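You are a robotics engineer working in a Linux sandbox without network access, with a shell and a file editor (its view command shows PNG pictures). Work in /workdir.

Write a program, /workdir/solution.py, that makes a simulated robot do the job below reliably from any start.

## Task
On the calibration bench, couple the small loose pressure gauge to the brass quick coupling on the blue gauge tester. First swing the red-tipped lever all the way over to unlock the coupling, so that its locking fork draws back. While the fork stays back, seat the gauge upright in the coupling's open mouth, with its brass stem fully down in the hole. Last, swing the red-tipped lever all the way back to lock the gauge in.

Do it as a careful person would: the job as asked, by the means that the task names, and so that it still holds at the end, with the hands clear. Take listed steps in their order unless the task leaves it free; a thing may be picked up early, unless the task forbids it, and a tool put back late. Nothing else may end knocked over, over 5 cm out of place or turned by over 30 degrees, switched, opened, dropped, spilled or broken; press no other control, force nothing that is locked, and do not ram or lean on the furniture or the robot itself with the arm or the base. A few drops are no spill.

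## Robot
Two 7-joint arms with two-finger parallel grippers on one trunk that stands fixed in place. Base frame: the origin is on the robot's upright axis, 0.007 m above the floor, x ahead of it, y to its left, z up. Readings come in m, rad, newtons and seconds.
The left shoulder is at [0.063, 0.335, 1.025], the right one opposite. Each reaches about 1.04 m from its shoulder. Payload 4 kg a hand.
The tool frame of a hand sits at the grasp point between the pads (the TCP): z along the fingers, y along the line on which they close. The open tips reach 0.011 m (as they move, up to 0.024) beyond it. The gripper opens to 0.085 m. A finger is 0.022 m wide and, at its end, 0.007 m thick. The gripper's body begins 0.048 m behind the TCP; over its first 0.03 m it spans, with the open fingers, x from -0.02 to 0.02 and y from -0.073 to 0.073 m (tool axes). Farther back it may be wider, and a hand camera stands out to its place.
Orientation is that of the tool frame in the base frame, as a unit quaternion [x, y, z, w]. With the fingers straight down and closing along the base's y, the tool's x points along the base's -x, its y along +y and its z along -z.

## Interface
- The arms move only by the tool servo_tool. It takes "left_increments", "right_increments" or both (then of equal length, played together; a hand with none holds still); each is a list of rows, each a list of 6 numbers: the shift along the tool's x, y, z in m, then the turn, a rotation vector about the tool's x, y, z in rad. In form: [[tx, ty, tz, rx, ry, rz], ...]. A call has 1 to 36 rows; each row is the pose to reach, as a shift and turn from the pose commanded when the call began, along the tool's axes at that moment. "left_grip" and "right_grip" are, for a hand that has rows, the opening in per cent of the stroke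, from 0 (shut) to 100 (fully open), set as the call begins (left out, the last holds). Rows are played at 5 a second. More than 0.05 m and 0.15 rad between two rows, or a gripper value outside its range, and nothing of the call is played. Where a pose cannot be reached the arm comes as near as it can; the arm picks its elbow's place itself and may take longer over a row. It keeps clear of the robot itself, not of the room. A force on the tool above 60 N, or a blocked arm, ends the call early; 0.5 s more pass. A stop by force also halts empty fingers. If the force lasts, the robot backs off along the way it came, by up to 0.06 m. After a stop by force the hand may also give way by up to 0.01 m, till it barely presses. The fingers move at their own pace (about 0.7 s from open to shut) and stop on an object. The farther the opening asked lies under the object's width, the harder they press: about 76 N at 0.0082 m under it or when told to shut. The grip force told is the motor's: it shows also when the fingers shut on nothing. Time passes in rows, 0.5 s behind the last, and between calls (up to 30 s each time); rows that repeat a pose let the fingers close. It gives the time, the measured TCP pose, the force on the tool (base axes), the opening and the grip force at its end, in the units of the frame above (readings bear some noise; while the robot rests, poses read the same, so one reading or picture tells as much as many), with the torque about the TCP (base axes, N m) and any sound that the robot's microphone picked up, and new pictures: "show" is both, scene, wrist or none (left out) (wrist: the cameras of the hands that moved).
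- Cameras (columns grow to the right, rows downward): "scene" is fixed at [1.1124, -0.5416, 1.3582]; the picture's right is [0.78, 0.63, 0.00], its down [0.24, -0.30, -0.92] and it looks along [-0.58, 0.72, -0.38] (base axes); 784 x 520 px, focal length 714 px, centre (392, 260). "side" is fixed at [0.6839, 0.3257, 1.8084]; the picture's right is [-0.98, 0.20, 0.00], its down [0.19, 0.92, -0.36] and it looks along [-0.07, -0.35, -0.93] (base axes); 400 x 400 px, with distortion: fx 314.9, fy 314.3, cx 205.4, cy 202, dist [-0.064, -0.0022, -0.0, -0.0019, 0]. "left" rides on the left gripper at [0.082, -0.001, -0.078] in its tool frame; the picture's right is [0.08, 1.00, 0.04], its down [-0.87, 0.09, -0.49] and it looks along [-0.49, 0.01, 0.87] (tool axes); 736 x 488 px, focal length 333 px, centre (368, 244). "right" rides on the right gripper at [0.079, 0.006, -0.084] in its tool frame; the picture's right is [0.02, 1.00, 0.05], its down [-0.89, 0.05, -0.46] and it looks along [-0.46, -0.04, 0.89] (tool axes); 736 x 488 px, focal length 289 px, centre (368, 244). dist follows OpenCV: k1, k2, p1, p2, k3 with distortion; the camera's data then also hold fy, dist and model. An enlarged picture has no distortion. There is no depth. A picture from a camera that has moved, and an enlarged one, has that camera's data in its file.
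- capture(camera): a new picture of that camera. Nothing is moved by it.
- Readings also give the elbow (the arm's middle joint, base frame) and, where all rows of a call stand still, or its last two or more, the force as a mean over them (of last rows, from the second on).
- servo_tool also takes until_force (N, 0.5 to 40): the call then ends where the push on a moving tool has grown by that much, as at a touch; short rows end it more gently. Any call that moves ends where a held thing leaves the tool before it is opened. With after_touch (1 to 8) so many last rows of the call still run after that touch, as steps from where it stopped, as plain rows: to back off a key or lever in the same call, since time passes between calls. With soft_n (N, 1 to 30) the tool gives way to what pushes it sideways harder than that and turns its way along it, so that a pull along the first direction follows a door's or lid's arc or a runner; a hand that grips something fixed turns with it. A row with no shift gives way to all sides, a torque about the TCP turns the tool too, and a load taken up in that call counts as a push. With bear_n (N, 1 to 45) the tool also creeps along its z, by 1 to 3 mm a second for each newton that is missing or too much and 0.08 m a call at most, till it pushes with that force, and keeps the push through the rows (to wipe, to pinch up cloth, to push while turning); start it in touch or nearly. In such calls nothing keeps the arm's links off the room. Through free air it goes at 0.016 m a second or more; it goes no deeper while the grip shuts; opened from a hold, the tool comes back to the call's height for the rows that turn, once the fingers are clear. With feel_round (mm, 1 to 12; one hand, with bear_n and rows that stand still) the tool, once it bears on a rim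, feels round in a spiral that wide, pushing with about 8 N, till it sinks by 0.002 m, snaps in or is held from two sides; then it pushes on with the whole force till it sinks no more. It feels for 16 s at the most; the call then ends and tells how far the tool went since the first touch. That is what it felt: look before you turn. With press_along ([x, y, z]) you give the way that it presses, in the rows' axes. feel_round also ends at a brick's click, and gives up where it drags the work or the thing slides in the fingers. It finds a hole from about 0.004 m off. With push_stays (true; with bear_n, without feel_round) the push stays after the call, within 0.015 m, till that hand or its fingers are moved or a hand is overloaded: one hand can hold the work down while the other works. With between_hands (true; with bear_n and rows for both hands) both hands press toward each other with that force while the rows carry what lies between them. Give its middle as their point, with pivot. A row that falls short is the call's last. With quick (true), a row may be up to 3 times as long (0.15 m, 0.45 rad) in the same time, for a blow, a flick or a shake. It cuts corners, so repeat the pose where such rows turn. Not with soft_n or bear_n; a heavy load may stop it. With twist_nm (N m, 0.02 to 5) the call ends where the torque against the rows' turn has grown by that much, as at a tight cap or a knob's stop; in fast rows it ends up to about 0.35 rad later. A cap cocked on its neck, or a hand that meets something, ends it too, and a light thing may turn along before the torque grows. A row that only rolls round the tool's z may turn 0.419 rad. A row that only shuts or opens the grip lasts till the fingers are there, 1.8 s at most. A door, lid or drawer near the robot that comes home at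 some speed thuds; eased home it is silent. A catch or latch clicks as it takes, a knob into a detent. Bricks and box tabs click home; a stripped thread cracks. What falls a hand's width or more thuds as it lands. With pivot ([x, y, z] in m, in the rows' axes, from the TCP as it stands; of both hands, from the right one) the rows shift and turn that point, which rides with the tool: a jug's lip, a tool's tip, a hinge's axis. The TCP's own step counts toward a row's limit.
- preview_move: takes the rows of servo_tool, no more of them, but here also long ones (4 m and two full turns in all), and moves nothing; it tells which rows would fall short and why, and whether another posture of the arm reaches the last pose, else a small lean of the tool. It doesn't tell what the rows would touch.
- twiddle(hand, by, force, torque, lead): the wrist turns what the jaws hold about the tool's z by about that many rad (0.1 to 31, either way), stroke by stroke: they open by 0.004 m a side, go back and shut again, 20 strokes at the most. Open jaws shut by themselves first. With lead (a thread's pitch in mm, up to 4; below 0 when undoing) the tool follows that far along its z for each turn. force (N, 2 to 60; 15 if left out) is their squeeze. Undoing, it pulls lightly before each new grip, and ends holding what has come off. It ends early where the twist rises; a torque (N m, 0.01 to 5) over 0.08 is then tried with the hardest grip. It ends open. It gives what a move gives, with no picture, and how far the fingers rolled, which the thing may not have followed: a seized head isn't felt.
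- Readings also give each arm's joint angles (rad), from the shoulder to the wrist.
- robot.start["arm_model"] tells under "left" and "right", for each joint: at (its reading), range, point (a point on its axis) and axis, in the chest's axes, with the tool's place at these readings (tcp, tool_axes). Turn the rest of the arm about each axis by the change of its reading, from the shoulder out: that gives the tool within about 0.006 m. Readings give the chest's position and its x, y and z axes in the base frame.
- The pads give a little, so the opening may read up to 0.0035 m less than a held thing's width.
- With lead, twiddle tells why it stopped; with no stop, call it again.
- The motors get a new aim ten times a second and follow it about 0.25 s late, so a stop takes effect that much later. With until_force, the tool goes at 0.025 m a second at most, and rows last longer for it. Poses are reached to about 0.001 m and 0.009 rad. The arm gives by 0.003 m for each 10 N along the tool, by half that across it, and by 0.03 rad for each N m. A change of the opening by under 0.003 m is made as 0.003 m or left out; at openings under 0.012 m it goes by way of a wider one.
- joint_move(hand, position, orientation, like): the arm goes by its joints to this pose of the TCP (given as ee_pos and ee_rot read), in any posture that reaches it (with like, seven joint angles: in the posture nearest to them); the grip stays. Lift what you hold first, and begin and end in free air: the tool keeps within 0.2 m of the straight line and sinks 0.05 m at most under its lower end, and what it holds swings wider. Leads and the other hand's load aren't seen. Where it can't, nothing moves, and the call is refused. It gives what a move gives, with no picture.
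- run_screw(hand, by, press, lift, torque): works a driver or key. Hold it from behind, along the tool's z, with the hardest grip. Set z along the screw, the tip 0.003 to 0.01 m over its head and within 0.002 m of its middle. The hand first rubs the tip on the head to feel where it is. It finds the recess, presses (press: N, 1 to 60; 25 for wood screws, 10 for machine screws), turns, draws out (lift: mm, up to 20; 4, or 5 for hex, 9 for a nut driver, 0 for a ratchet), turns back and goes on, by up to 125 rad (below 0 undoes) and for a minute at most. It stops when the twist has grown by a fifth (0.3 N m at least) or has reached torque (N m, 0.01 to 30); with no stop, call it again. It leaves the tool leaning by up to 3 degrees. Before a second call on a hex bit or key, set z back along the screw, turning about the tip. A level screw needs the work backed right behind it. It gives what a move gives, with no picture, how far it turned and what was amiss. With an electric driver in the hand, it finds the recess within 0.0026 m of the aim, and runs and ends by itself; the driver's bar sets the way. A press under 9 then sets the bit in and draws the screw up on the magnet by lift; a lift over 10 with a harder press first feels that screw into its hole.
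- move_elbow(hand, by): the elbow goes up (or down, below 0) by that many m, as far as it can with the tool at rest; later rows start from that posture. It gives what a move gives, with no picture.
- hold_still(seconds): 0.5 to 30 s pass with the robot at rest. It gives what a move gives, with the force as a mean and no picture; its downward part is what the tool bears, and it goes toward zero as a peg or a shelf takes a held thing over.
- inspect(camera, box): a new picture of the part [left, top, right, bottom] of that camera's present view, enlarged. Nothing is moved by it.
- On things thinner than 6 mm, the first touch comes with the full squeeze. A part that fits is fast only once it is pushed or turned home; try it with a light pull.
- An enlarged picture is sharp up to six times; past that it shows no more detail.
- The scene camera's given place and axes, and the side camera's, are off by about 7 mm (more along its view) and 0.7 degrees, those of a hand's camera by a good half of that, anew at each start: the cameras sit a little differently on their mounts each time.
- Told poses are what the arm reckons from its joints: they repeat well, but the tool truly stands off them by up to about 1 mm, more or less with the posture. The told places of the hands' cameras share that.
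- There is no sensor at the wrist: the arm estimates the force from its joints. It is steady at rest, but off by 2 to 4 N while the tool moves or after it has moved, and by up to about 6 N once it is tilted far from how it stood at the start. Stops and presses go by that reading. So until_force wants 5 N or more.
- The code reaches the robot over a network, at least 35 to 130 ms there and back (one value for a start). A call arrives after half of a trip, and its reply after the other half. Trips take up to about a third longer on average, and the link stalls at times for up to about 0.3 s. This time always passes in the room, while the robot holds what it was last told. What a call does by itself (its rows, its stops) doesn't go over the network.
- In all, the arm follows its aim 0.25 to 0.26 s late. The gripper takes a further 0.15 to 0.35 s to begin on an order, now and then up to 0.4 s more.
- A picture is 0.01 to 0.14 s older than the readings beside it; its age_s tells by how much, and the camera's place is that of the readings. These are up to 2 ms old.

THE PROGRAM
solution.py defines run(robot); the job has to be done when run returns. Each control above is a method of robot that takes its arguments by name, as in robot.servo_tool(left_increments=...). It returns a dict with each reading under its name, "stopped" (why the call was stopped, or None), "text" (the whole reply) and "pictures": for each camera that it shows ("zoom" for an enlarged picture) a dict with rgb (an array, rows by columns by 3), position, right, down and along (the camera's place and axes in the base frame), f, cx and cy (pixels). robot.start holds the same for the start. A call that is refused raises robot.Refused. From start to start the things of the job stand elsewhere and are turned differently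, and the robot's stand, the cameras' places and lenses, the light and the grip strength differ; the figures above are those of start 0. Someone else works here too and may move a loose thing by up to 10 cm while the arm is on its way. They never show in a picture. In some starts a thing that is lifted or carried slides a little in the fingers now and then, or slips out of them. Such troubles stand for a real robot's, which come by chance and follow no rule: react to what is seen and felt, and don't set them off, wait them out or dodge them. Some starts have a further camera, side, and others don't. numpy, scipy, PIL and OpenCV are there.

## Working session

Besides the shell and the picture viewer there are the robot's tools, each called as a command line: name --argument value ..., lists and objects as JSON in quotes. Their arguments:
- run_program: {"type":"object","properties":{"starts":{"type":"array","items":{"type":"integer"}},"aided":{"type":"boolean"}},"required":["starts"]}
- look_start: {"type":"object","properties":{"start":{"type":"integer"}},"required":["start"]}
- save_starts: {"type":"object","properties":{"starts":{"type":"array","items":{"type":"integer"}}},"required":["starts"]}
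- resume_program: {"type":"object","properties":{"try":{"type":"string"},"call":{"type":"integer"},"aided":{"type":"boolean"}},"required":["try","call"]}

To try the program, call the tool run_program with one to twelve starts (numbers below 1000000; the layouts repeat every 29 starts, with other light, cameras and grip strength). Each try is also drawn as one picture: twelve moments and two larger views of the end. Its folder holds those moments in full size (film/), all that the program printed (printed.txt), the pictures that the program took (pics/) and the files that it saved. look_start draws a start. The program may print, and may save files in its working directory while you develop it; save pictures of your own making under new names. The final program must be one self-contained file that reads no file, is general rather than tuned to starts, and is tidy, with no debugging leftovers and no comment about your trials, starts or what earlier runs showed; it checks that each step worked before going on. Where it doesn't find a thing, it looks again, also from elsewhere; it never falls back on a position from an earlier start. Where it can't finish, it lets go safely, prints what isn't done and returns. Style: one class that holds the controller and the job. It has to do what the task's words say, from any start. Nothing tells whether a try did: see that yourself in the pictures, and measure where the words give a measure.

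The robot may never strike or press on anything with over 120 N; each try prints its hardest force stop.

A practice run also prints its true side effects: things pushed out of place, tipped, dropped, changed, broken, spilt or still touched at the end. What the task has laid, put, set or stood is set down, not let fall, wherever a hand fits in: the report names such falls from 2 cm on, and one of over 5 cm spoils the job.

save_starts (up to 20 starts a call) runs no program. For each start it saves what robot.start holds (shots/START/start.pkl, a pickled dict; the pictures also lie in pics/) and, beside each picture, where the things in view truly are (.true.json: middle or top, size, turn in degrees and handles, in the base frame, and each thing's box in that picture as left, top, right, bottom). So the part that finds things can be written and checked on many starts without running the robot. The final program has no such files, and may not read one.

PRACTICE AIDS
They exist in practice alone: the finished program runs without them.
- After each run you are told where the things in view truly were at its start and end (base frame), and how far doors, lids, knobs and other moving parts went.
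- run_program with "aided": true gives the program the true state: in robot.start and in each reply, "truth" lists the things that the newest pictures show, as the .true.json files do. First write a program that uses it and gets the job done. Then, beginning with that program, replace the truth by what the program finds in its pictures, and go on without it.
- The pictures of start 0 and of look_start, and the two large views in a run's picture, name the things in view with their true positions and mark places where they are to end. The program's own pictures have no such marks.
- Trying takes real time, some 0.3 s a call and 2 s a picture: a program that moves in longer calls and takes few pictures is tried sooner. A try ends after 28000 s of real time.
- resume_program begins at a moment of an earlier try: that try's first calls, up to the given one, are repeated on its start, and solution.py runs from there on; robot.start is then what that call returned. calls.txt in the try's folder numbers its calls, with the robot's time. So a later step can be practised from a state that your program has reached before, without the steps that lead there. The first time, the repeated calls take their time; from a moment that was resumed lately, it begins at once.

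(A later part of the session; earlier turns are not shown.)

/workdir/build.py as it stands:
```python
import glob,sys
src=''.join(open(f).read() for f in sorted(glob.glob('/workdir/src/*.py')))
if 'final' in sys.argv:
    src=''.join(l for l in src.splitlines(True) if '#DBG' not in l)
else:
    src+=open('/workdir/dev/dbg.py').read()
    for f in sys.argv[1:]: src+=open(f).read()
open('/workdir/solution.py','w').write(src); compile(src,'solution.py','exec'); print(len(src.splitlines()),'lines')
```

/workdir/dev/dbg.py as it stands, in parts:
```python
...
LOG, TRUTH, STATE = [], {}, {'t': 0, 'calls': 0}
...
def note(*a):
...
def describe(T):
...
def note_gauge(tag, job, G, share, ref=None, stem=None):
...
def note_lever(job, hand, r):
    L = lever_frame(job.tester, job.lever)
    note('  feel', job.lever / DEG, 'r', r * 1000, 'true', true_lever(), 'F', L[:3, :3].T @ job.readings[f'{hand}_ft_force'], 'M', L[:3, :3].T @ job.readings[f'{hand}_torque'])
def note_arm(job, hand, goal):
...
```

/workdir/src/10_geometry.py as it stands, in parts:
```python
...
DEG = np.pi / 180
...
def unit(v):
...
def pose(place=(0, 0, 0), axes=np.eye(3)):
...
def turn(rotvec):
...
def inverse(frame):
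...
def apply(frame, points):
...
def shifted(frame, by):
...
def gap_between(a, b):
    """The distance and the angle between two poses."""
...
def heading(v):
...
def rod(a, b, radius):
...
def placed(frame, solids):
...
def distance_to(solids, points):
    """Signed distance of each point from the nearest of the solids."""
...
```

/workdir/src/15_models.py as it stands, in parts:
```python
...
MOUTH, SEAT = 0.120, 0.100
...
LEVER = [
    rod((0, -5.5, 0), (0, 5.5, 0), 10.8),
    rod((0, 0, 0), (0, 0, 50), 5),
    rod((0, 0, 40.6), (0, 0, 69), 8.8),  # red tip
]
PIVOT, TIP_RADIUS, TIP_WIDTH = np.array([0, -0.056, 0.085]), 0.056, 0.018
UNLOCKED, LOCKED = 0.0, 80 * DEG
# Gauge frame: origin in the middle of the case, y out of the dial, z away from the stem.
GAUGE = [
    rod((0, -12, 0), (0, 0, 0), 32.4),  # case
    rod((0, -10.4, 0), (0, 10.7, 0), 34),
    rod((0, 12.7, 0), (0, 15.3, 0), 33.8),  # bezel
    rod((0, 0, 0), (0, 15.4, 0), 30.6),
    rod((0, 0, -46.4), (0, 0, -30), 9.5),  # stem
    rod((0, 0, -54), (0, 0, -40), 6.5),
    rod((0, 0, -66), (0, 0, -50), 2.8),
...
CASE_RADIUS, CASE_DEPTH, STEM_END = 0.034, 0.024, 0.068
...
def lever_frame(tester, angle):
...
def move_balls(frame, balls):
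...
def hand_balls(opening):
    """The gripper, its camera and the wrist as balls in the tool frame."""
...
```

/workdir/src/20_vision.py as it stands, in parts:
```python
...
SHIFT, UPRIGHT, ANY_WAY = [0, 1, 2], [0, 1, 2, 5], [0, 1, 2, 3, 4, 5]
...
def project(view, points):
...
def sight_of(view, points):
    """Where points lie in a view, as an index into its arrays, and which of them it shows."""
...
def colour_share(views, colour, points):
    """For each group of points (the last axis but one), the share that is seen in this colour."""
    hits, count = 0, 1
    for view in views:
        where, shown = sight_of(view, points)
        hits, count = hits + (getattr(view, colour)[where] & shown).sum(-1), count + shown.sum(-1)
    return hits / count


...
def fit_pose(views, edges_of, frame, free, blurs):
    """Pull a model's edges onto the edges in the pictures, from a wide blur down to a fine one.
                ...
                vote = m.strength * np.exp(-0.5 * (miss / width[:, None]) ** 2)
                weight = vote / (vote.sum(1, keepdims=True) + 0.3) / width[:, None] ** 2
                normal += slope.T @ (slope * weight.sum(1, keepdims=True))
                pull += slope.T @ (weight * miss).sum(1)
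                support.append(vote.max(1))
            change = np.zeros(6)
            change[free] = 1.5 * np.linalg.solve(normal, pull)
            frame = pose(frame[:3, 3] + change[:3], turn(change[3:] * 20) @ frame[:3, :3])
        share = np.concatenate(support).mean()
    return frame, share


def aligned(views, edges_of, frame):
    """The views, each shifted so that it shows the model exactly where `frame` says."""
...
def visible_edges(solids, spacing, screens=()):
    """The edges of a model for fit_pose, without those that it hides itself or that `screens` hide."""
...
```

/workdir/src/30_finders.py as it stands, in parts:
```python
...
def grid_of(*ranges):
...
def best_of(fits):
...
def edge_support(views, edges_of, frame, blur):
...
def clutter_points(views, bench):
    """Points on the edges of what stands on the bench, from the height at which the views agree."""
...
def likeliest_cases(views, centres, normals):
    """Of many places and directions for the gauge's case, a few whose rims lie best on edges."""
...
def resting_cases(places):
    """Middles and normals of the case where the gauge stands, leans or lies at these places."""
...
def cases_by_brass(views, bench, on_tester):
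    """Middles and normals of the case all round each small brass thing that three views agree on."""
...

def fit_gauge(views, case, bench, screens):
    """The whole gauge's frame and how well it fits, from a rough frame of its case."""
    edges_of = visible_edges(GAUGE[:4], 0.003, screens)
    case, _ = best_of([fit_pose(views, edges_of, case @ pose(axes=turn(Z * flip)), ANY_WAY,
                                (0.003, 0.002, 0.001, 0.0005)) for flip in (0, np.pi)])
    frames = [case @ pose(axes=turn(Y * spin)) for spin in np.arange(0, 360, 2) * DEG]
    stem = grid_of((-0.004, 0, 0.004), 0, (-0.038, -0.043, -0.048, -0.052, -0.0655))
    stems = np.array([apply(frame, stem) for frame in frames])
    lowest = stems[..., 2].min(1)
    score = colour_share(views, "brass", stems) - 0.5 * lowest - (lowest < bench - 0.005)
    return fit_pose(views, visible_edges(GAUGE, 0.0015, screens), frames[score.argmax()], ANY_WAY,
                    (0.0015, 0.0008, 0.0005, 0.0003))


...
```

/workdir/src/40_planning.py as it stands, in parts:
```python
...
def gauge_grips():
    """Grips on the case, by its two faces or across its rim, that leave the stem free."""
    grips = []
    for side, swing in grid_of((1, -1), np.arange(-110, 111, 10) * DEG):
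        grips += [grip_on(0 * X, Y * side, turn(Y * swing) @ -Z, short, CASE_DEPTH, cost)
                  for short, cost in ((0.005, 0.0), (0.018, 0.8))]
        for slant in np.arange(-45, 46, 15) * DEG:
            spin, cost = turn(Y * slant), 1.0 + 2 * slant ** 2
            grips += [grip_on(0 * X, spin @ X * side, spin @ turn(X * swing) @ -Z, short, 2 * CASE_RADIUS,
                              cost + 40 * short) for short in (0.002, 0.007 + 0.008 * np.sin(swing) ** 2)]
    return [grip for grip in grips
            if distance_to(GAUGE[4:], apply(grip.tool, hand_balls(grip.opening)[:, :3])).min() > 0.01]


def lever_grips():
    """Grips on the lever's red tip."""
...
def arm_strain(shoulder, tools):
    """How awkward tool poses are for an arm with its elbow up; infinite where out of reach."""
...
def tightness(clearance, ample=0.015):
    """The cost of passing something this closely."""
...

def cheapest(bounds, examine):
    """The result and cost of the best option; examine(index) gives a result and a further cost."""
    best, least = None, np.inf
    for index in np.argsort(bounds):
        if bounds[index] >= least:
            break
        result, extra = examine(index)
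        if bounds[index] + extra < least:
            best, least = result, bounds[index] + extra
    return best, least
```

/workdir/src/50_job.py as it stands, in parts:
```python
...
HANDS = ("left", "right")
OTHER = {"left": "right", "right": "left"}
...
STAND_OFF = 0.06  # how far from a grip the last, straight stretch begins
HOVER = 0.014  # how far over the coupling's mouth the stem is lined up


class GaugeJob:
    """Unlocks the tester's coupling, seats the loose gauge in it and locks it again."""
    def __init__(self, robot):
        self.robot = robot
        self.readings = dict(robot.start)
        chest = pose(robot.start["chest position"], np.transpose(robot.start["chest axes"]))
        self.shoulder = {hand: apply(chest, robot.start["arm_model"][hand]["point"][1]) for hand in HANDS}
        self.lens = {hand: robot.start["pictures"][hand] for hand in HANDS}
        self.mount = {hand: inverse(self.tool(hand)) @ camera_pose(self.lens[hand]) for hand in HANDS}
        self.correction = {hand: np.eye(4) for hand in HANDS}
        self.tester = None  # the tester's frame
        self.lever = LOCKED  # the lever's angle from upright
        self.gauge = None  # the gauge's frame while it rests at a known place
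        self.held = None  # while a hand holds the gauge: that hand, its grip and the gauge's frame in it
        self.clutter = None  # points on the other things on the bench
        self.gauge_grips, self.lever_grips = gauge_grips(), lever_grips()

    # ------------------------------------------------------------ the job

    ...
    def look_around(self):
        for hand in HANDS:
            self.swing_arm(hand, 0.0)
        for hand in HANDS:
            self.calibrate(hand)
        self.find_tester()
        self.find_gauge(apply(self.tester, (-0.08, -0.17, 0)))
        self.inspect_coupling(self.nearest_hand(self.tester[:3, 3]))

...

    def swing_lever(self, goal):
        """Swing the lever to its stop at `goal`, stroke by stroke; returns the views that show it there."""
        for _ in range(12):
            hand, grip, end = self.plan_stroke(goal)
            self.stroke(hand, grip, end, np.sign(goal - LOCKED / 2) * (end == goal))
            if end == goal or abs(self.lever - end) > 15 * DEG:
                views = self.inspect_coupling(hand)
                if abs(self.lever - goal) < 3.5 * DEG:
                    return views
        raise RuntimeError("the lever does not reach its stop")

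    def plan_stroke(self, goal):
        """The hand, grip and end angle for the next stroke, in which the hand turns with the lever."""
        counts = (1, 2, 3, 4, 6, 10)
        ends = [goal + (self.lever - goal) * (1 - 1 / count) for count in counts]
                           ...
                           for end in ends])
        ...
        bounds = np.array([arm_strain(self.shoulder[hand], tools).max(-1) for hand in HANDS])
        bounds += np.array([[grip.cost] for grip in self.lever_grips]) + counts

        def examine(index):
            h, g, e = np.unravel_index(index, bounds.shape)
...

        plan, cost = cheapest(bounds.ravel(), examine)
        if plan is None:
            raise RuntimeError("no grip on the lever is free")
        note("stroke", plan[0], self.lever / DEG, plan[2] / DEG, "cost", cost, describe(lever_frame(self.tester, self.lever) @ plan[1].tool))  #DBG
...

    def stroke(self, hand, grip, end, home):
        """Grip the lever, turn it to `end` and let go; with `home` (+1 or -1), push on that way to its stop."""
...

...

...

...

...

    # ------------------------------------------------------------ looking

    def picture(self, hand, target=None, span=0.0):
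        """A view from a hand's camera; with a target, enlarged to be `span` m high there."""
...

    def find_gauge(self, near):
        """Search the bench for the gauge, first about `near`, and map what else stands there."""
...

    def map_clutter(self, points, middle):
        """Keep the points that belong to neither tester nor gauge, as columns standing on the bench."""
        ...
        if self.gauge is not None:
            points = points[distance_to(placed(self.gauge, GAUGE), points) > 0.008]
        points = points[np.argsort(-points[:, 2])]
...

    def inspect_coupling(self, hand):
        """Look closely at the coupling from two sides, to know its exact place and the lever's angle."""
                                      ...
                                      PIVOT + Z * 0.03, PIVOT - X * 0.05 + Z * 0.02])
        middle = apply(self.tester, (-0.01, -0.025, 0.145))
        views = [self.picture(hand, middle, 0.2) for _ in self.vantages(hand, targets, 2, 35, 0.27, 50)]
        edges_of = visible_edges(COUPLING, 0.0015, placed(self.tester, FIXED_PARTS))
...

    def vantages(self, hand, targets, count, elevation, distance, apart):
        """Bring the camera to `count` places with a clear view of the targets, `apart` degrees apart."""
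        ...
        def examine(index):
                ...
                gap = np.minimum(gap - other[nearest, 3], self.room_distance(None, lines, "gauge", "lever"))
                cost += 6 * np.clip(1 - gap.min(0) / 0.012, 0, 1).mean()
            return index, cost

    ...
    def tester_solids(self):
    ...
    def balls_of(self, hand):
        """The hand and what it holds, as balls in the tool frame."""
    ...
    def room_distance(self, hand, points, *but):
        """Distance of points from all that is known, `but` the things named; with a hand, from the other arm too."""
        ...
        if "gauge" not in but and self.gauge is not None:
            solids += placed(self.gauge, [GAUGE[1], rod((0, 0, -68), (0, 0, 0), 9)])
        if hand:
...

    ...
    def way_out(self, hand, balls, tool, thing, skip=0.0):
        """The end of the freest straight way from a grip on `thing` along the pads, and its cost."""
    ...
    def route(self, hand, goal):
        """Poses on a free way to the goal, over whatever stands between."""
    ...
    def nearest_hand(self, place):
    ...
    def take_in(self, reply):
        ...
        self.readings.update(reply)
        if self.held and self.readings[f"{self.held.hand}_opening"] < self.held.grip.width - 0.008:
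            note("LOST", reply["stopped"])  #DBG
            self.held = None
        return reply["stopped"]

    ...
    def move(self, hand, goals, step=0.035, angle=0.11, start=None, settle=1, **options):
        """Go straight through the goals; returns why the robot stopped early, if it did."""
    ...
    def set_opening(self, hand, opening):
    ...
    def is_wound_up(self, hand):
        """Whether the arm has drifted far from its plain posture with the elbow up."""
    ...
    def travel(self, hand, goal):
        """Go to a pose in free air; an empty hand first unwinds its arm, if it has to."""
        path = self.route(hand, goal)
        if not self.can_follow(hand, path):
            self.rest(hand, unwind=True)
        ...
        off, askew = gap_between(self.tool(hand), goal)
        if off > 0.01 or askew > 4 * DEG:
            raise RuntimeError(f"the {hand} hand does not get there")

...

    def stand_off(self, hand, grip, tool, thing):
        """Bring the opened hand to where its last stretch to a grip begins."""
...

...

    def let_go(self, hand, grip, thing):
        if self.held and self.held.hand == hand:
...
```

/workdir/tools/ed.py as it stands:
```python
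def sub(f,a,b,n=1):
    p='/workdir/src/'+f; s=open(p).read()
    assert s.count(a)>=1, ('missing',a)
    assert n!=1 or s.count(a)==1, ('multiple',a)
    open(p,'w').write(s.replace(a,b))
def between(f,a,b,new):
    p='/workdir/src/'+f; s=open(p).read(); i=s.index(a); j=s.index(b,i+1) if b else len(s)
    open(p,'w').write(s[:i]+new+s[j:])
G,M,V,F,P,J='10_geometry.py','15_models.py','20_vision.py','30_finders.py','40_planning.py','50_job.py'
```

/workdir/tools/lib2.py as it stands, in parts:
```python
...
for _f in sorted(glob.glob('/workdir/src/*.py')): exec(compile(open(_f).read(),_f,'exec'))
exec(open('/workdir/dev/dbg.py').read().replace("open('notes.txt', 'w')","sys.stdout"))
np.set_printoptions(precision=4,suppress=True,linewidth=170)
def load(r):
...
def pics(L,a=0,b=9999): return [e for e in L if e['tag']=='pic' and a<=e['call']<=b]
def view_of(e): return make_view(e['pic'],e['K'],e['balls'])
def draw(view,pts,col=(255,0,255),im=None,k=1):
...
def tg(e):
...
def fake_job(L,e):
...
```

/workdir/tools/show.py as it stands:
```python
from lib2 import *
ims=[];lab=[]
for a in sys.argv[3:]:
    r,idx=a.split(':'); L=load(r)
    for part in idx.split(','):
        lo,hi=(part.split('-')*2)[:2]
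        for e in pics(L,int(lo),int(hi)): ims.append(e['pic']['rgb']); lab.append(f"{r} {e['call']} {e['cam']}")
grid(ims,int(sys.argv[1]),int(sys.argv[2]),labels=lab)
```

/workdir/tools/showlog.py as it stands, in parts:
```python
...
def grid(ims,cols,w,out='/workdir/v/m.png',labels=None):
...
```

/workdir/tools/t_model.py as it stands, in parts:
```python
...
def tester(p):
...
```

```bash
cd /workdir && python3 tools/show.py 3 640 012:27,30,78,87,90,97,107,153,156
```

```text
(no output)
```

View /workdir/v/m.png

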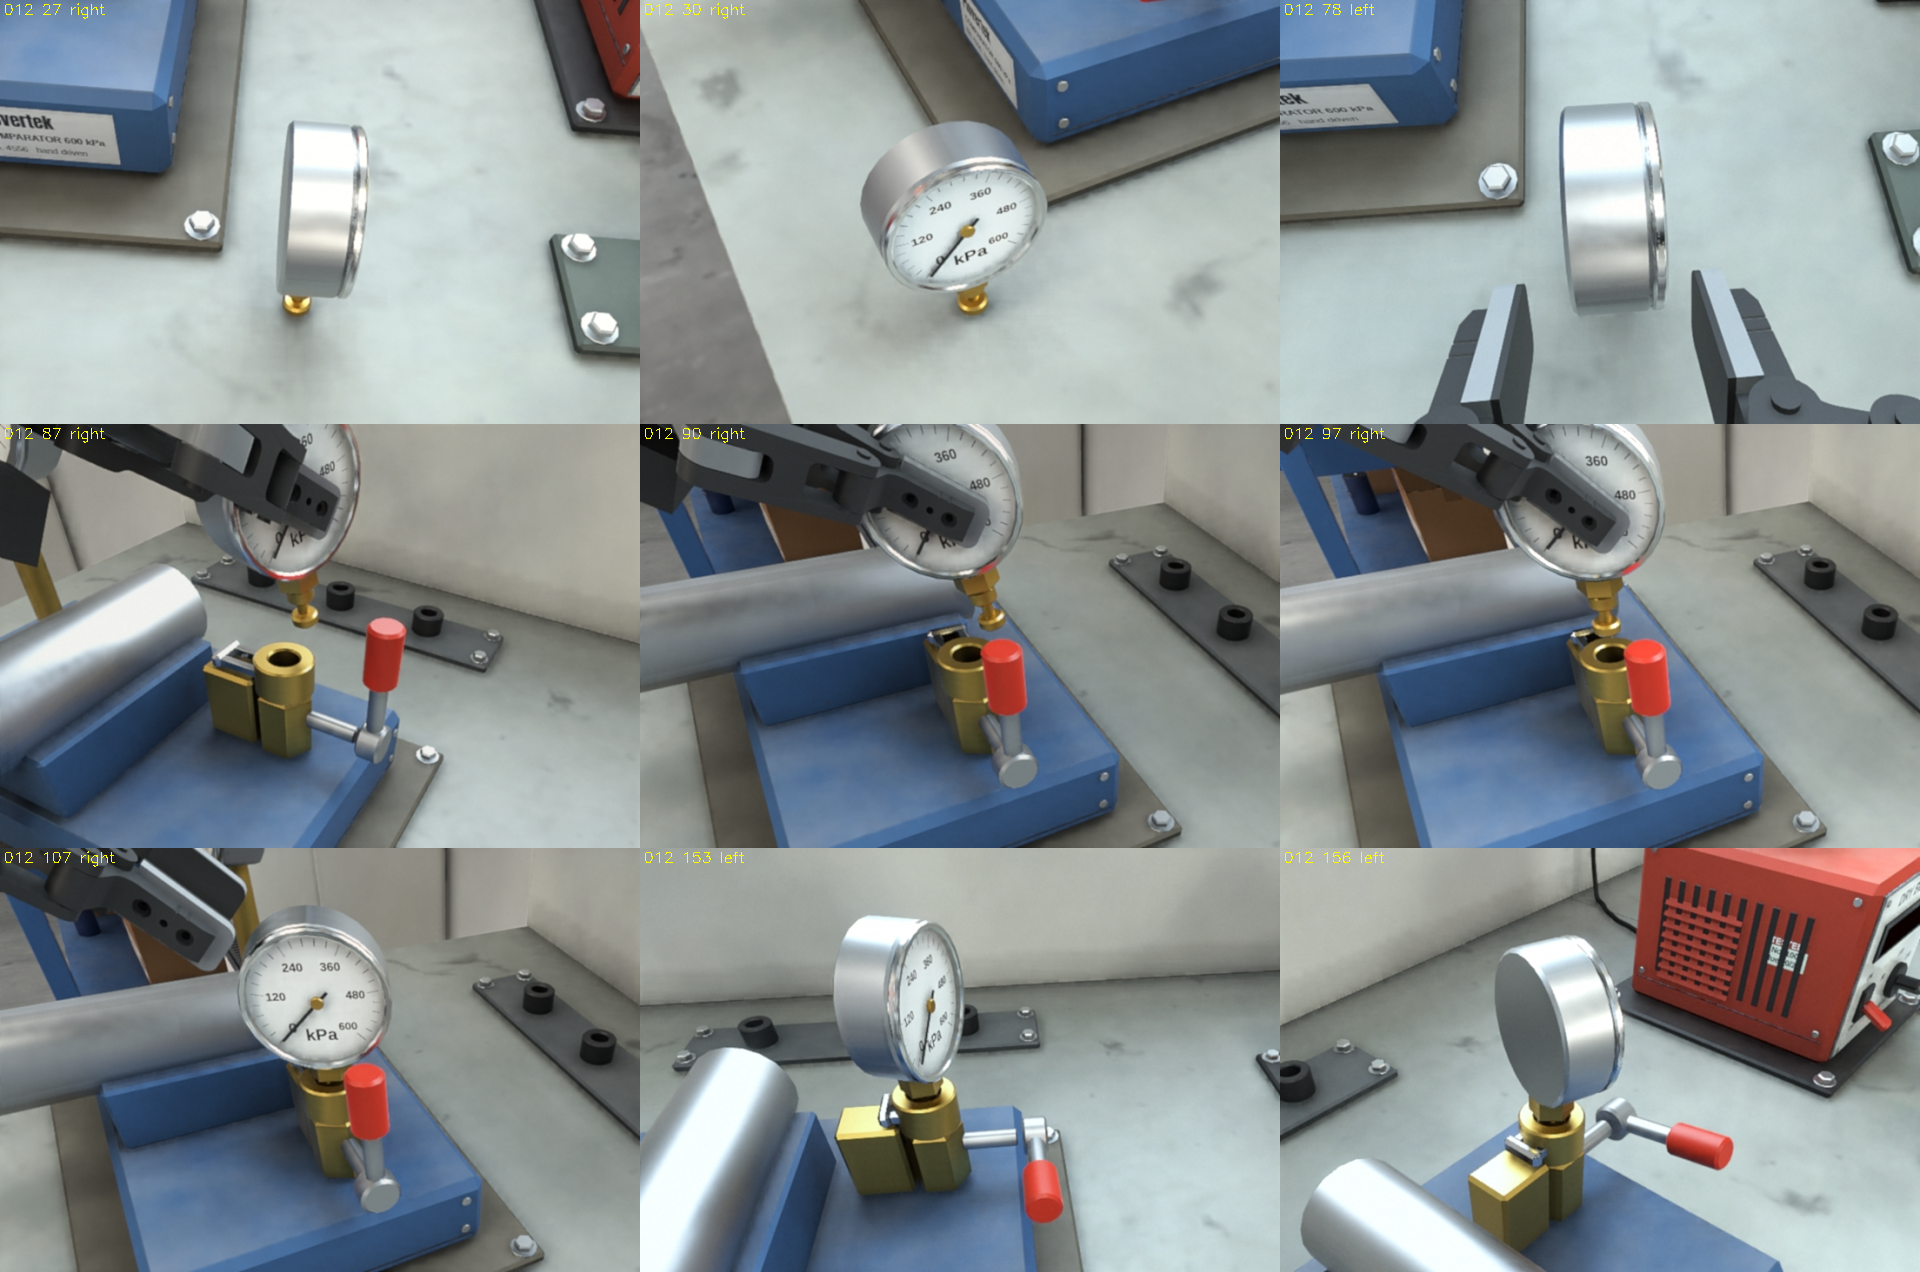

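```bash
cd /workdir/tools && python3 - <<'E'
from ed import *
sub(V,"share = np.concatenate(support).mean()","share = np.concatenate([*support, np.zeros(10)]).mean()")
sub(M,'''GAUGE = [
    rod((0, -12, 0), (0, 0, 0), 32.4),  # case
''','''CASE = [
    rod((0, -12, 0), (0, 0, 0), 32.4),
''')
sub(M,'''    rod((0, 0, -46.4), (0, 0, -30), 9.5),  # stem
''',''']
STEM = [
    rod((0, 0, -46.4), (0, 0, -30), 9.5),
''')
sub(P,"GAUGE[4:]","STEM")
between(F,"def fit_gauge(",None,'''def fit_case(views, rough, screens, blurs=(0.003, 0.002, 0.001, 0.0005)):
    """The frame of the gauge's case, whichever way its dial faces, and how well it fits."""
    edges_of = visible_edges(CASE, 0.003, screens)
    return best_of([fit_pose(views, edges_of, rough @ pose(axes=turn(Z * flip)), ANY_WAY, blurs)
                    for flip in (0, np.pi)])


def fit_stem(views, case, screens):
    """The gauge's frame, found by turning its case till the stem fits, and how well the stem fits."""
    frames = np.array([case @ pose(axes=turn(Y * spin)) for spin in np.arange(0, 360, 1.5) * DEG])
    stem = np.outer((-0.041, -0.046, -0.051, -0.064, -0.066), Z)
    brass = colour_share(views, "brass", np.array([apply(frame, stem) for frame in frames]))
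    edges_of = visible_edges(STEM, 0.001, [*screens, *placed(case, CASE)])
    gauge, _ = best_of([(frame, edge_support(views, edges_of, frame, 0.0008) + 0.2 * share)
                        for frame, share in zip(frames, brass) if share > 0.3 * brass.max()])
    if gauge is None:
        return case, 0.0
    gauge, _ = fit_pose(views, visible_edges(CASE + STEM, 0.001, screens), gauge, ANY_WAY, (0.0008, 0.0005, 0.0003))
    return gauge, edge_support(views, edges_of, gauge, 0.0005)


def upright(frame):
    """The frame with its z axis up and its y axis as nearly kept as can be."""
    return pose(frame[:3, 3], turn(Z * (heading(frame[:3, 1]) - np.pi / 2)))
''')
sub(P,'''def cheapest(bounds, examine):
    """The result and cost of the best option; examine(index) gives a result and a further cost."""''','''def cheapest(bounds, examine, slack=0.0):
    """The result and cost of the best option, to within `slack`.

    `bounds` are the costs known beforehand; examine(index) gives a result and a further cost.
    """''')
sub(P,"if bounds[index] >= least:","if bounds[index] + slack >= least:")
between(J,"    def swing_lever(","    def plan_stroke(",'''    def swing_lever(self, goal):
        """Swing the lever to its stop at `goal`, stroke by stroke; returns the views that show it there."""
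        for _ in range(12):
            hand, grip, end = self.plan_stroke(goal)
            if not self.stroke(hand, grip, end, end == goal) or end == goal:
                views = self.inspect_coupling(hand)
                if abs(self.lever - goal) < 3.5 * DEG:
                    return views
        raise RuntimeError("the lever does not reach its stop")

''')
sub(J,'''        bounds += np.array([[grip.cost] for grip in self.lever_grips]) + counts
''','''        bounds += np.array([[grip.cost] for grip in self.lever_grips]) + counts
        bounds[0] += 1  # the left hand has to reach across the pump
''')
sub(J,'''        plan, cost = cheapest(bounds.ravel(), examine)
        if plan is None:
            raise RuntimeError("no grip on the lever''','''        plan, cost = cheapest(bounds.ravel(), examine, 0.2)
        if plan is None:
            raise RuntimeError("no grip on the lever''')
between(J,"    def stroke(","    # ------------------------------------------------------------ looking",'''    def stroke(self, hand, grip, end, to_stop):
        """Grip the lever, turn it to `end` or on to its stop, and let go; tells whether it followed."""
        lever = lever_frame(self.tester, self.lever)
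        if not self.take_hold(hand, grip, lever, LEVER, "lever"):
            return False
        first, first_angle = self.tool(hand), self.lever
        tip = apply(inverse(first) @ lever, Z * TIP_RADIUS)

        def tool_at(angle):
            return lever_frame(self.tester, angle) @ inverse(lever) @ first

        def felt_angle():
            x, _, z = apply(inverse(self.tester) @ self.tool(hand), tip) - PIVOT
            return np.arctan2(-x, z)

        aim, stalls = end, 0
        stopped = self.move(hand, [tool_at(angle) for angle in np.linspace(first_angle, end, 18)], settle=0)
        self.lever = felt_angle()
        note_lever(self, hand, aim)  #DBG
        while to_stop and not stopped and stalls < 2 and abs(aim - end) < 30 * DEG:
            last, aim = aim, aim + np.sign(end - LOCKED / 2) * 2 * DEG
            stopped = self.move(hand, [tool_at(aim)], start=tool_at(last), settle=0)
            stalls = stalls + 1 if abs(felt_angle() - self.lever) < 0.7 * DEG else 0
            self.lever = felt_angle()
            note_lever(self, hand, aim)  #DBG
        if not stopped:
            self.move(hand, [tool_at(0.8 * self.lever + 0.2 * aim)], start=tool_at(aim), step=0.005)
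        note_lever(self, hand, aim)  #DBG
        self.let_go(hand, grip, "lever")
        return abs(self.lever - end) < 10 * DEG

    # ------------------------------------------------------------ the gauge

    def seat_gauge(self):
        """Bring the gauge into the coupling; if it was moved or slipped, find it and take it again."""
        for _ in range(10):
            if self.gauge is None:
                self.find_gauge()
            (hand, grip, seat), cost = self.plan_pick(self.gauge)
            note("pick", hand, grip and grip.width, grip and grip.cost, "cost", cost, grip and describe(self.gauge @ grip.tool), "seat", seat is not None and describe(seat @ grip.tool))  #DBG
            if cost == np.inf:
                raise RuntimeError("no grip on the gauge is free")
            if not self.pick_gauge(hand, grip):
                continue
            if seat is not None and self.insert_gauge(seat):
                return
            if self.held:
                self.set_gauge_aside()
        raise RuntimeError("the gauge does not go into the coupling")

    def seats(self):
        """The frames of the seated gauge, turned every way."""
        return self.tester @ [pose(Z * (SEAT + STEM_END), turn(Z * yaw)) for yaw in np.arange(0, 360, 10) * DEG]

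    def plan_seat(self, hand, grip):
        """The turn of the seated gauge that suits this grip, and its cost."""
        if (hand, id(grip)) not in self.seat_plans:
            seats, balls = self.seats(), hand_balls(grip.opening)
            self.seat_plans[hand, id(grip)] = cheapest(
                arm_strain(self.shoulder[hand], seats @ grip.tool),
                lambda index: (seats[index], self.way_out(hand, balls, seats[index] @ grip.tool, "gauge")[1]), 0.1)
        return self.seat_plans[hand, id(grip)]

    def plan_pick(self, gauge):
        """The hand, grip and seat for the gauge, and their cost; no seat if it is better regripped first."""
        tools = gauge @ [grip.tool for grip in self.gauge_grips]
        bounds = np.array([arm_strain(self.shoulder[hand], tools) for hand in HANDS])
        bounds += [grip.cost for grip in self.gauge_grips]

        def examine(index):
            h, g = np.unravel_index(index, bounds.shape)
            hand, grip = HANDS[h], self.gauge_grips[g]
            seat, cost = None, self.way_out(hand, hand_balls(grip.opening), tools[g], "gauge")[1]
            if cost < np.inf:
                seat, seat_cost = self.plan_seat(hand, grip)
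                seat, cost = (seat, cost + seat_cost) if seat_cost < REGRIP_COST else (None, cost + REGRIP_COST)
            return (hand, grip, seat), cost

        plan, cost = cheapest(bounds.ravel(), examine, 0.1)
        return plan or (None, None, None), cost

    def pick_gauge(self, hand, grip):
        """Take the gauge and lift it a little; tells whether the hand then holds it."""
        taken = self.take_hold(hand, grip, self.gauge, CASE, "gauge")
        self.gauge = None
        if taken:
            self.held = SimpleNamespace(hand=hand, grip=grip, gauge=inverse(grip.tool))
            lifted, _ = self.way_out(hand, self.balls_of(hand), self.tool(hand), "gauge", skip=0.01)
            self.move(hand, [lifted], step=0.01)
        return self.held is not None

    def insert_gauge(self, seat):
        """Line the held gauge up over the coupling, push it down and let go; tells whether it is seated."""
        hand, grip = self.held.hand, self.held.grip
        rise = Z * (MOUTH - SEAT + HOVER)
        self.travel(hand, shifted(seat, rise + Z * 0.015) @ inverse(self.held.gauge))
        for _ in range(6):
            if not self.held:
                break
            self.move(hand, [shifted(seat, rise) @ inverse(self.held.gauge)], step=0.008, angle=0.04)
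            seen = self.see_held_gauge()
            if seen is None:
                continue
            seat = pose(self.seats()[0, :3, 3], upright(seen)[:3, :3])
            off, lean = gap_between(seen, shifted(seat, rise))
            if off > 0.005 or lean > 5 * DEG:
                continue
            seated = seat @ inverse(self.held.gauge)
            self.move(hand, [shifted(seated, Z * (MOUTH - SEAT + 0.005))], step=0.004, angle=0.03)
            if self.held:
                self.move(hand, [shifted(seated, -Z * 0.012)], step=0.002, until_force=8, settle=0)
            high = self.tool(hand)[2, 3] - seated[2, 3]
            note("pressed", high * 1000, self.readings[f"{hand}_ft_force"], TRUTH.get("pressure gauge"))  #DBG
            if high < 0.003 or not self.held:
                self.let_go(hand, grip, "gauge")
                self.gauge = seat
                if self.gauge_is_seated(self.inspect_coupling(OTHER[hand])):
                    return True
                self.gauge = None
                break
            self.move(hand, [shifted(self.tool(hand), rise - Z * high)], step=0.005)
        return False

    def see_held_gauge(self):
        """The frame of the gauge over the coupling as the other hand sees it, if it does."""
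        hand = self.held.hand
        views = self.inspect_coupling(OTHER[hand])
        if not self.held:
            return None
        if self.lever > UNLOCKED + 5 * DEG:
            raise RuntimeError("the coupling has not stayed unlocked")
        case, share = fit_case(views, self.tool(hand) @ self.held.gauge, [], (0.005, 0.003, 0.002, 0.001, 0.0005))
        seen, stem = fit_stem(views, case, self.tester_solids())
        note_gauge("held", self, seen, share, self.tool(hand) @ self.held.gauge, stem)  #DBG
        if share < 0.18 or stem < 0.25:
            return None
        self.held.gauge = inverse(self.tool(hand)) @ seen
        return seen

    def gauge_is_seated(self, views):
        """Whether the case stands as low and as straight over the coupling as only a seated gauge can."""
        seen, share = fit_case(views, self.gauge, self.tester_solids())
        note_gauge("seated", self, upright(seen), share, self.gauge)  #DBG
        x, y, z = seen[:3, 3] - self.seats()[0, :3, 3]
        return share > 0.18 and np.hypot(x, y) < 0.008 and abs(z) < 0.003

    def set_gauge_aside(self):
        """Put the held gauge down on the free bench beside the tester, turned for a good next grip."""
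        hand, grip = self.held.hand, self.held.grip
        spots = apply(self.tester, grid_of(np.arange(-0.17, 0.05, 0.03), np.arange(-0.3, -0.11, 0.02), 0))
        room = self.room_distance(None, spots + Z * 0.09)
        rests = [pose(Z * STEM_END)] + [pose(Z * CASE_DEPTH / 2, turn(X * side * np.pi / 2)) for side in (1, -1)]
        places = np.array([pose(spot, turn(Z * yaw)) @ rest for spot in spots[room > 0.9 * room.max()]
                           for yaw in np.arange(0, 360, 20) * DEG for rest in rests])
        tools = places @ inverse(self.held.gauge)
        bounds = arm_strain(self.shoulder[hand], tools) + self.least_pick_costs(places, rests)

        def examine(index):
            cost = self.way_out(hand, hand_balls(grip.opening), shifted(tools[index], Z * 0.002), "gauge")[1]
            return index, cost

        index, cost = cheapest(bounds, examine, 0.2)
        if index is None:
            raise RuntimeError("there is no free place for the gauge")
        note("aside", cost, apply(inverse(self.tester), places[index][:3, 3]) * 1000, describe(tools[index]))  #DBG
        self.travel(hand, shifted(tools[index], Z * 0.03))
        if self.held:
            self.move(hand, [shifted(tools[index], -Z * 0.006)], step=0.003, until_force=6)
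            self.let_go(hand, grip, "gauge")
            self.gauge = places[index]
            self.rest(hand)
            self.gauge = None

    def least_pick_costs(self, places, rests):
        """For gauges that rest in turn as `rests` do, the least cost of a grip from there into the coupling."""
        grips = np.array([grip.tool for grip in self.gauge_grips])
        costs = np.full(len(places), np.inf)
        for hand in HANDS:
            seating = arm_strain(self.shoulder[hand], self.seats()[:, None] @ grips).min(0)
            seating += [grip.cost if grip.tool[2, 2] < 0.05 else np.inf for grip in self.gauge_grips]
            for first, rest in enumerate(rests):
                balls = [move_balls(rest @ grip.tool, hand_balls(grip.opening)) for grip in self.gauge_grips]
                cost = seating + tightness(np.array([(each[:, 2] - each[:, 3]).min() for each in balls]))
                best, these = np.argsort(cost)[:40], slice(first, None, len(rests))
                cost = arm_strain(self.shoulder[hand], places[these, None] @ grips[best]) + cost[best]
                costs[these] = np.minimum(costs[these], cost.min(1))
        return np.minimum(costs, 30)

''')
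between(J,"    def find_gauge(","    def map_clutter(",'''    def find_gauge(self):
        """Search the bench for the gauge, first where it last was, and map what else stands there."""
        bench = self.tester[2, 3]
        middles = list(apply(self.tester, [(-0.09, -0.18, 0), (-0.08, -0.34, 0), (-0.08, 0, 0), (0.08, -0.15, 0),
                                           (-0.1, 0.2, 0)]))
        if self.last_seen is not None:
            middles.insert(0, np.array([*self.last_seen[:2], bench]))
        for middle in middles:
            hand = self.nearest_hand(middle)
            self.make_room_for(hand)
            views = [self.picture(hand) for _ in self.vantages(hand, [middle + Z * 0.05], 5, 58, 0.4, 14, 0)]
            points = clutter_points(views, bench)
            for case in self.likely_cases(views, middle):
                self.gauge = upright(case)
                self.map_clutter(points, middle)
                self.gauge = self.inspect_gauge(hand, case)
                self.map_clutter(points, middle)
                if self.gauge is not None:
                    self.last_seen = self.gauge[:3, 3]
                    return
        raise RuntimeError("the gauge is not in sight")

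    def likely_cases(self, views, middle):
        """Frames where the views may show the gauge's case: first resting on the bench, then anyhow."""
        solids = self.tester_solids()
        places = middle + grid_of(np.arange(-0.27, 0.27, 0.006), np.arange(-0.33, 0.33, 0.006), 0)
        for centres, normals in (resting_cases(places), cases_by_brass(views, middle[2], solids)):
            free = (distance_to(solids, centres) > 0.005) & (centres[:, 2] > middle[2] + 0.005)
            case, share = best_of([fit_case(views, case, solids, (0.003, 0.002, 0.0012))
                                   for case in likeliest_cases(views, centres[free], normals[free])])
            note_gauge("rough", self, case, share)  #DBG
            if share > 0.2:
                yield case

    def inspect_gauge(self, hand, case):
        """Look closely at what seems to be the gauge's case; returns the gauge's frame if it is."""
        targets = case[:3, 3] + grid_of((-0.015, 0.015), (-0.015, 0.015), (0.002, 0.02))
        solids, views = self.tester_solids(), []
        for _ in self.vantages(hand, targets, 4, 45, 0.25, 50):
            views.append(self.picture(hand, case[:3, 3], 0.17))
            if len(views) > 1:
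                case, _ = fit_case(views, case, solids)
                agreeing = aligned(views, visible_edges(CASE, 0.003, solids), case)
                case, share = fit_case(agreeing, case, solids, (0.001, 0.0005))
                gauge, stem = fit_stem(agreeing, case, solids)
                note_gauge("fine", self, gauge, share, stem=stem)  #DBG
                if share < 0.18:
                    break
                standing = abs(case[2, 3] - self.tester[2, 3] - STEM_END) < 0.007 and abs(case[2, 1]) < 0.1
                if standing and (stem > 0.25 or share > 0.3):
                    return upright(case)
                if stem > 0.25:
                    return gauge
        return None

''')
sub(J,"placed(self.gauge, GAUGE), points","placed(self.gauge, CASE + STEM), points")
sub(J,"[GAUGE[1], rod","[CASE[1], rod")
sub(J,'''(-0.01, -0.025, 0.145))
        views = [self.picture(hand, middle, 0.2)''','''(-0.01, -0.02, 0.16))
        views = [self.picture(hand, middle, 0.22)''')
sub(J,"distance, apart):","distance, apart, clear=6):")
sub(J,"cost += 6 * np.clip","cost += clear * np.clip")
sub(J,"self.find_gauge(apply(self.tester, (-0.08, -0.17, 0)))","self.find_gauge()")
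sub(J,'''        self.held = None  # while''','''        self.last_seen = None  # where the gauge was last known to be
        self.held = None  # while''')
sub(J,'''gauge_grips(), lever_grips()
''','''gauge_grips(), lever_grips()
        self.seat_plans = {}
''')
sub(J,'''lined up

''','''lined up
REGRIP_COST = 9

''')
sub(J,'''        if self.held and self.readings[f"{self.held.hand}_opening"] < self.held.grip.width - 0.008:
            note("LOST", reply["stopped"])  #DBG
            self.held = None
''','''        if self.held:
            self.last_seen = self.tool(self.held.hand)[:3, 3]
            if self.readings[f"{self.held.hand}_opening"] < 0.016 or "left the tool" in (reply["stopped"] or ""):
                note("LOST", reply["stopped"])  #DBG
                self.held = None
''')
sub(J,'''        path = self.route(hand, goal)
        if not self.can''','''        held, path = self.held, self.route(hand, goal)
        if not self.can''')
sub(J,"        if off > 0.01 or askew > 4 * DEG:","        if held is self.held and (off > 0.01 or askew > 4 * DEG):")
between(J,"    def stand_off(","    def let_go(",'''    def make_room_for(self, hand):
        self.rest(OTHER[hand])
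        if self.is_wound_up(hand):
            self.rest(hand)

    def take_hold(self, hand, grip, frame, solids, thing):
        """Go near a thing, see that it is still there, go in and grip it; tells whether the hand holds it."""
        tool = frame @ grip.tool
        self.make_room_for(hand)
        self.set_opening(hand, grip.opening)
        self.travel(hand, self.way_out(hand, hand_balls(grip.opening), tool, thing)[0])
        view = self.picture(hand, tool[:3, 3], 0.14)
        seen, share = fit_pose([view], visible_edges(solids, 0.0015), frame, SHIFT, (0.002, 0.001, 0.0005))
        shift = (seen - frame)[:3, 3]
        note("last look", thing, share, tool[:3, :3].T @ shift * 1000)  #DBG
        if share < 0.2 or np.linalg.norm(shift) > 0.008:
            return False
        tool = tool @ pose(Y * (shift @ tool[:3, 1]))
        if not self.move(hand, [tool], step=0.005, until_force=12):
            self.set_opening(hand, 0)
            note("hold", self.readings[f"{hand}_opening"], self.readings[f"{hand}_finger_force"], self.readings[f"{hand}_ft_force"], (self.tool(hand) - tool)[:3, 3] * 1000)  #DBG
            if abs(self.readings[f"{hand}_opening"] - grip.width) < 0.005:
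                return True
        grip.cost += 1
        self.let_go(hand, grip, thing)
        return False

''')
sub(F,'''    for view in views:
        nearness =''','''    for view in views if len(centres) else ():
        nearness =''')
s=open('/workdir/dev/dbg.py').read().replace("'r', r * 1000","'aim', r / DEG"); open('/workdir/dev/dbg.py','w').write(s)
E
cat > t2.py <<'E'
from lib2 import *
L=load('012')
for a,b in ((27,30),(87,90),(94,97)):
    E=pics(L,a,b); V=[view_of(e) for e in E]; j=fake_job(L,E[-1]); TRUTH.update(E[-1]['truth']); t=time.time()
    case,sh=fit_case(V,shifted(tg(E[-1]),[0.003,-0.002,0.002]),j.tester_solids()); print(sh)
    V=aligned(V,visible_edges(CASE,0.003),case); case,sh=fit_case(V,case,j.tester_solids(),(0.001,0.0005))
    g,st=fit_stem(V,case,j.tester_solids()); note_gauge('x',j,g,sh,stem=st); print(time.time()-t)
E=pics(L,12,24); V=[view_of(e) for e in E]; j=fake_job(L,E[-1]); TRUTH.update(E[-1]['truth']); t=time.time()
list(j.likely_cases(V,apply(j.tester,(-0.09,-0.18,0)))); print(time.time()-t)
E
python3 t2.py; cd ..; python3 build.py
```

```text
0.5490659364491098
0/0 x 0.584 at [-187.8 -115.1 66.7] tilt 0.0965 yaw 175.8 stem 0.425 | err [-1.2 2.1 -0.5] tilt 0 yaw -4.0
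0.697821855545044
0.490269074713313
0/0 x 0.522 at [-2.4 -1.2 203.3] tilt 13.0 yaw -24.2 stem 0.212 | err [-2.6 -0.7 0.8] tilt 12 yaw -24.0
0.41328954696655273
0.5097331330821396
0/0 x 0.501 at [-2.3 -2.9 202.9] tilt 5.6 yaw -27.9 stem 0.126 | err [-5.5 -1.4 1.4] tilt 0 yaw -24.0
0.43026113510131836
0/0 rough 0.414 at [-185.6 -114.8 65.5] tilt 17.3 yaw 175.5 | err [5.9 2.9 -0.9] tilt 0 yaw -4.0
0/0 rough 0.237 at [26.3 30.6 86.6] tilt 37.8 yaw -95.0 | err [233.8 129.7 22.9] tilt 0 yaw -4.0
5.304285287857056
1428 lines
```

```bash
cd /workdir/tools && cat > t2.py <<'E'
from lib2 import *
L=load('012'); ims=[]
for a,b in ((27,30),(94,97),(104,107),(153,156)):
    E=pics(L,a,b); V=[view_of(e) for e in E]; j=fake_job(L,E[-1]); TRUTH.update(E[-1]['truth']); t=time.time()
    for flip in (0,np.pi):
        case,sh=fit_pose(V,visible_edges(CASE,0.003),tg(E[-1])@pose(axes=turn(Z*flip)),ANY_WAY,(0.003,0.002,0.001,0.0005))
        g,st=fit_stem(V,case,j.tester_solids()); note_gauge('x',j,g,sh,stem=st)
        if flip==0:
          for v in V:
            im=draw(v,visible_edges(CASE+STEM,0.0015)(g,v),k=3); u,w=(project(v,apply(g,-Z*0.015))*3).astype(int); im=np.pad(im,((400,400),(400,400),(0,0))); ims.append(im[w:w+800,u:u+800])
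            eye=apply(inverse(g),v.eye); s=np.sign(eye[1]); pts=np.array([[r*np.cos(a),s*0.0125,r*np.sin(a)] for r,a in grid_of(np.arange(0.008,0.027,0.002),np.arange(0,6.28,0.1))])
            wh,shown=sight_of(v,apply(g,pts)); gm=np.sqrt(sum((s_**2).sum(2) for s_ in v.slopes))[wh][shown]; print('   ',round(unit(eye)[1],2),shown.mean().round(2),np.percentile(gm,[25,50,75,90]).round(1))
grid(ims,4,490)
E
python3 t2.py
```

```text
0/0 x 0.546 at [-187.7 -115.1 66.6] tilt 0.109 yaw 175.7 stem 0.344 | err [-1.2 2.1 -0.6] tilt 0 yaw -4.0
    -0.08 1.0 [ 3.7 20.5 32.9 40.4]
    0.66 1.0 [ 0.9  2.2 12.4 41.5]
0/0 x 0.417 at [-188.1 -118.3 67.7] tilt 3.7 yaw -6.4 stem 0.0914 | err [-2.5 -1.9 0.5] tilt 0 yaw -4.0
0/0 x 0.483 at [0.2 0.5 200.9] tilt 0.304 yaw 157.5 stem 0.277 | err [-1.2 2.4 -0.7] tilt 0 yaw -24.0
    0.74 0.32 [ 3.1  5.3 13.2 25. ]
    0.94 0.46 [ 3.5  5.7 11.3 27. ]
0/0 x 0.491 at [-1.7 -2.4 202.5] tilt 6.0 yaw -28.6 stem 0.12 | err [-4.9 -1.0 0.9] tilt 0 yaw -24.0
0/0 x 0.437 at [0.5 0.2 168.6] tilt 3.5 yaw 155.4 stem 0.217 | err [0.6 3.6 -0.4] tilt 0 yaw -24.0
    0.71 1.0 [ 1.3  3.4 13.1 36.5]
    0.88 1.0 [ 1.   2.5  8.5 26.8]
0/0 x 0.426 at [-0.5 -2.5 168.4] tilt 2.9 yaw -23.6 stem 0.237 | err [-1.6 1.5 -0.6] tilt 0 yaw -24.0
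0/0 x 0.572 at [1.1 -2.2 169.3] tilt 3.7 yaw 155.6 stem 0.296 | err [-0.9 1.3 0.4] tilt 0 yaw -24.0
    0.48 1.0 [ 1.5  4.5 20.5 42.9]
    -0.42 1.0 [0.5 0.8 1.1 1.4]
0/0 x 0.372 at [-0.2 -5.1 169.4] tilt 10.1 yaw -26.0 stem 0.189 | err [-4.2 -0.8 0.7] tilt 0 yaw -24.0
```

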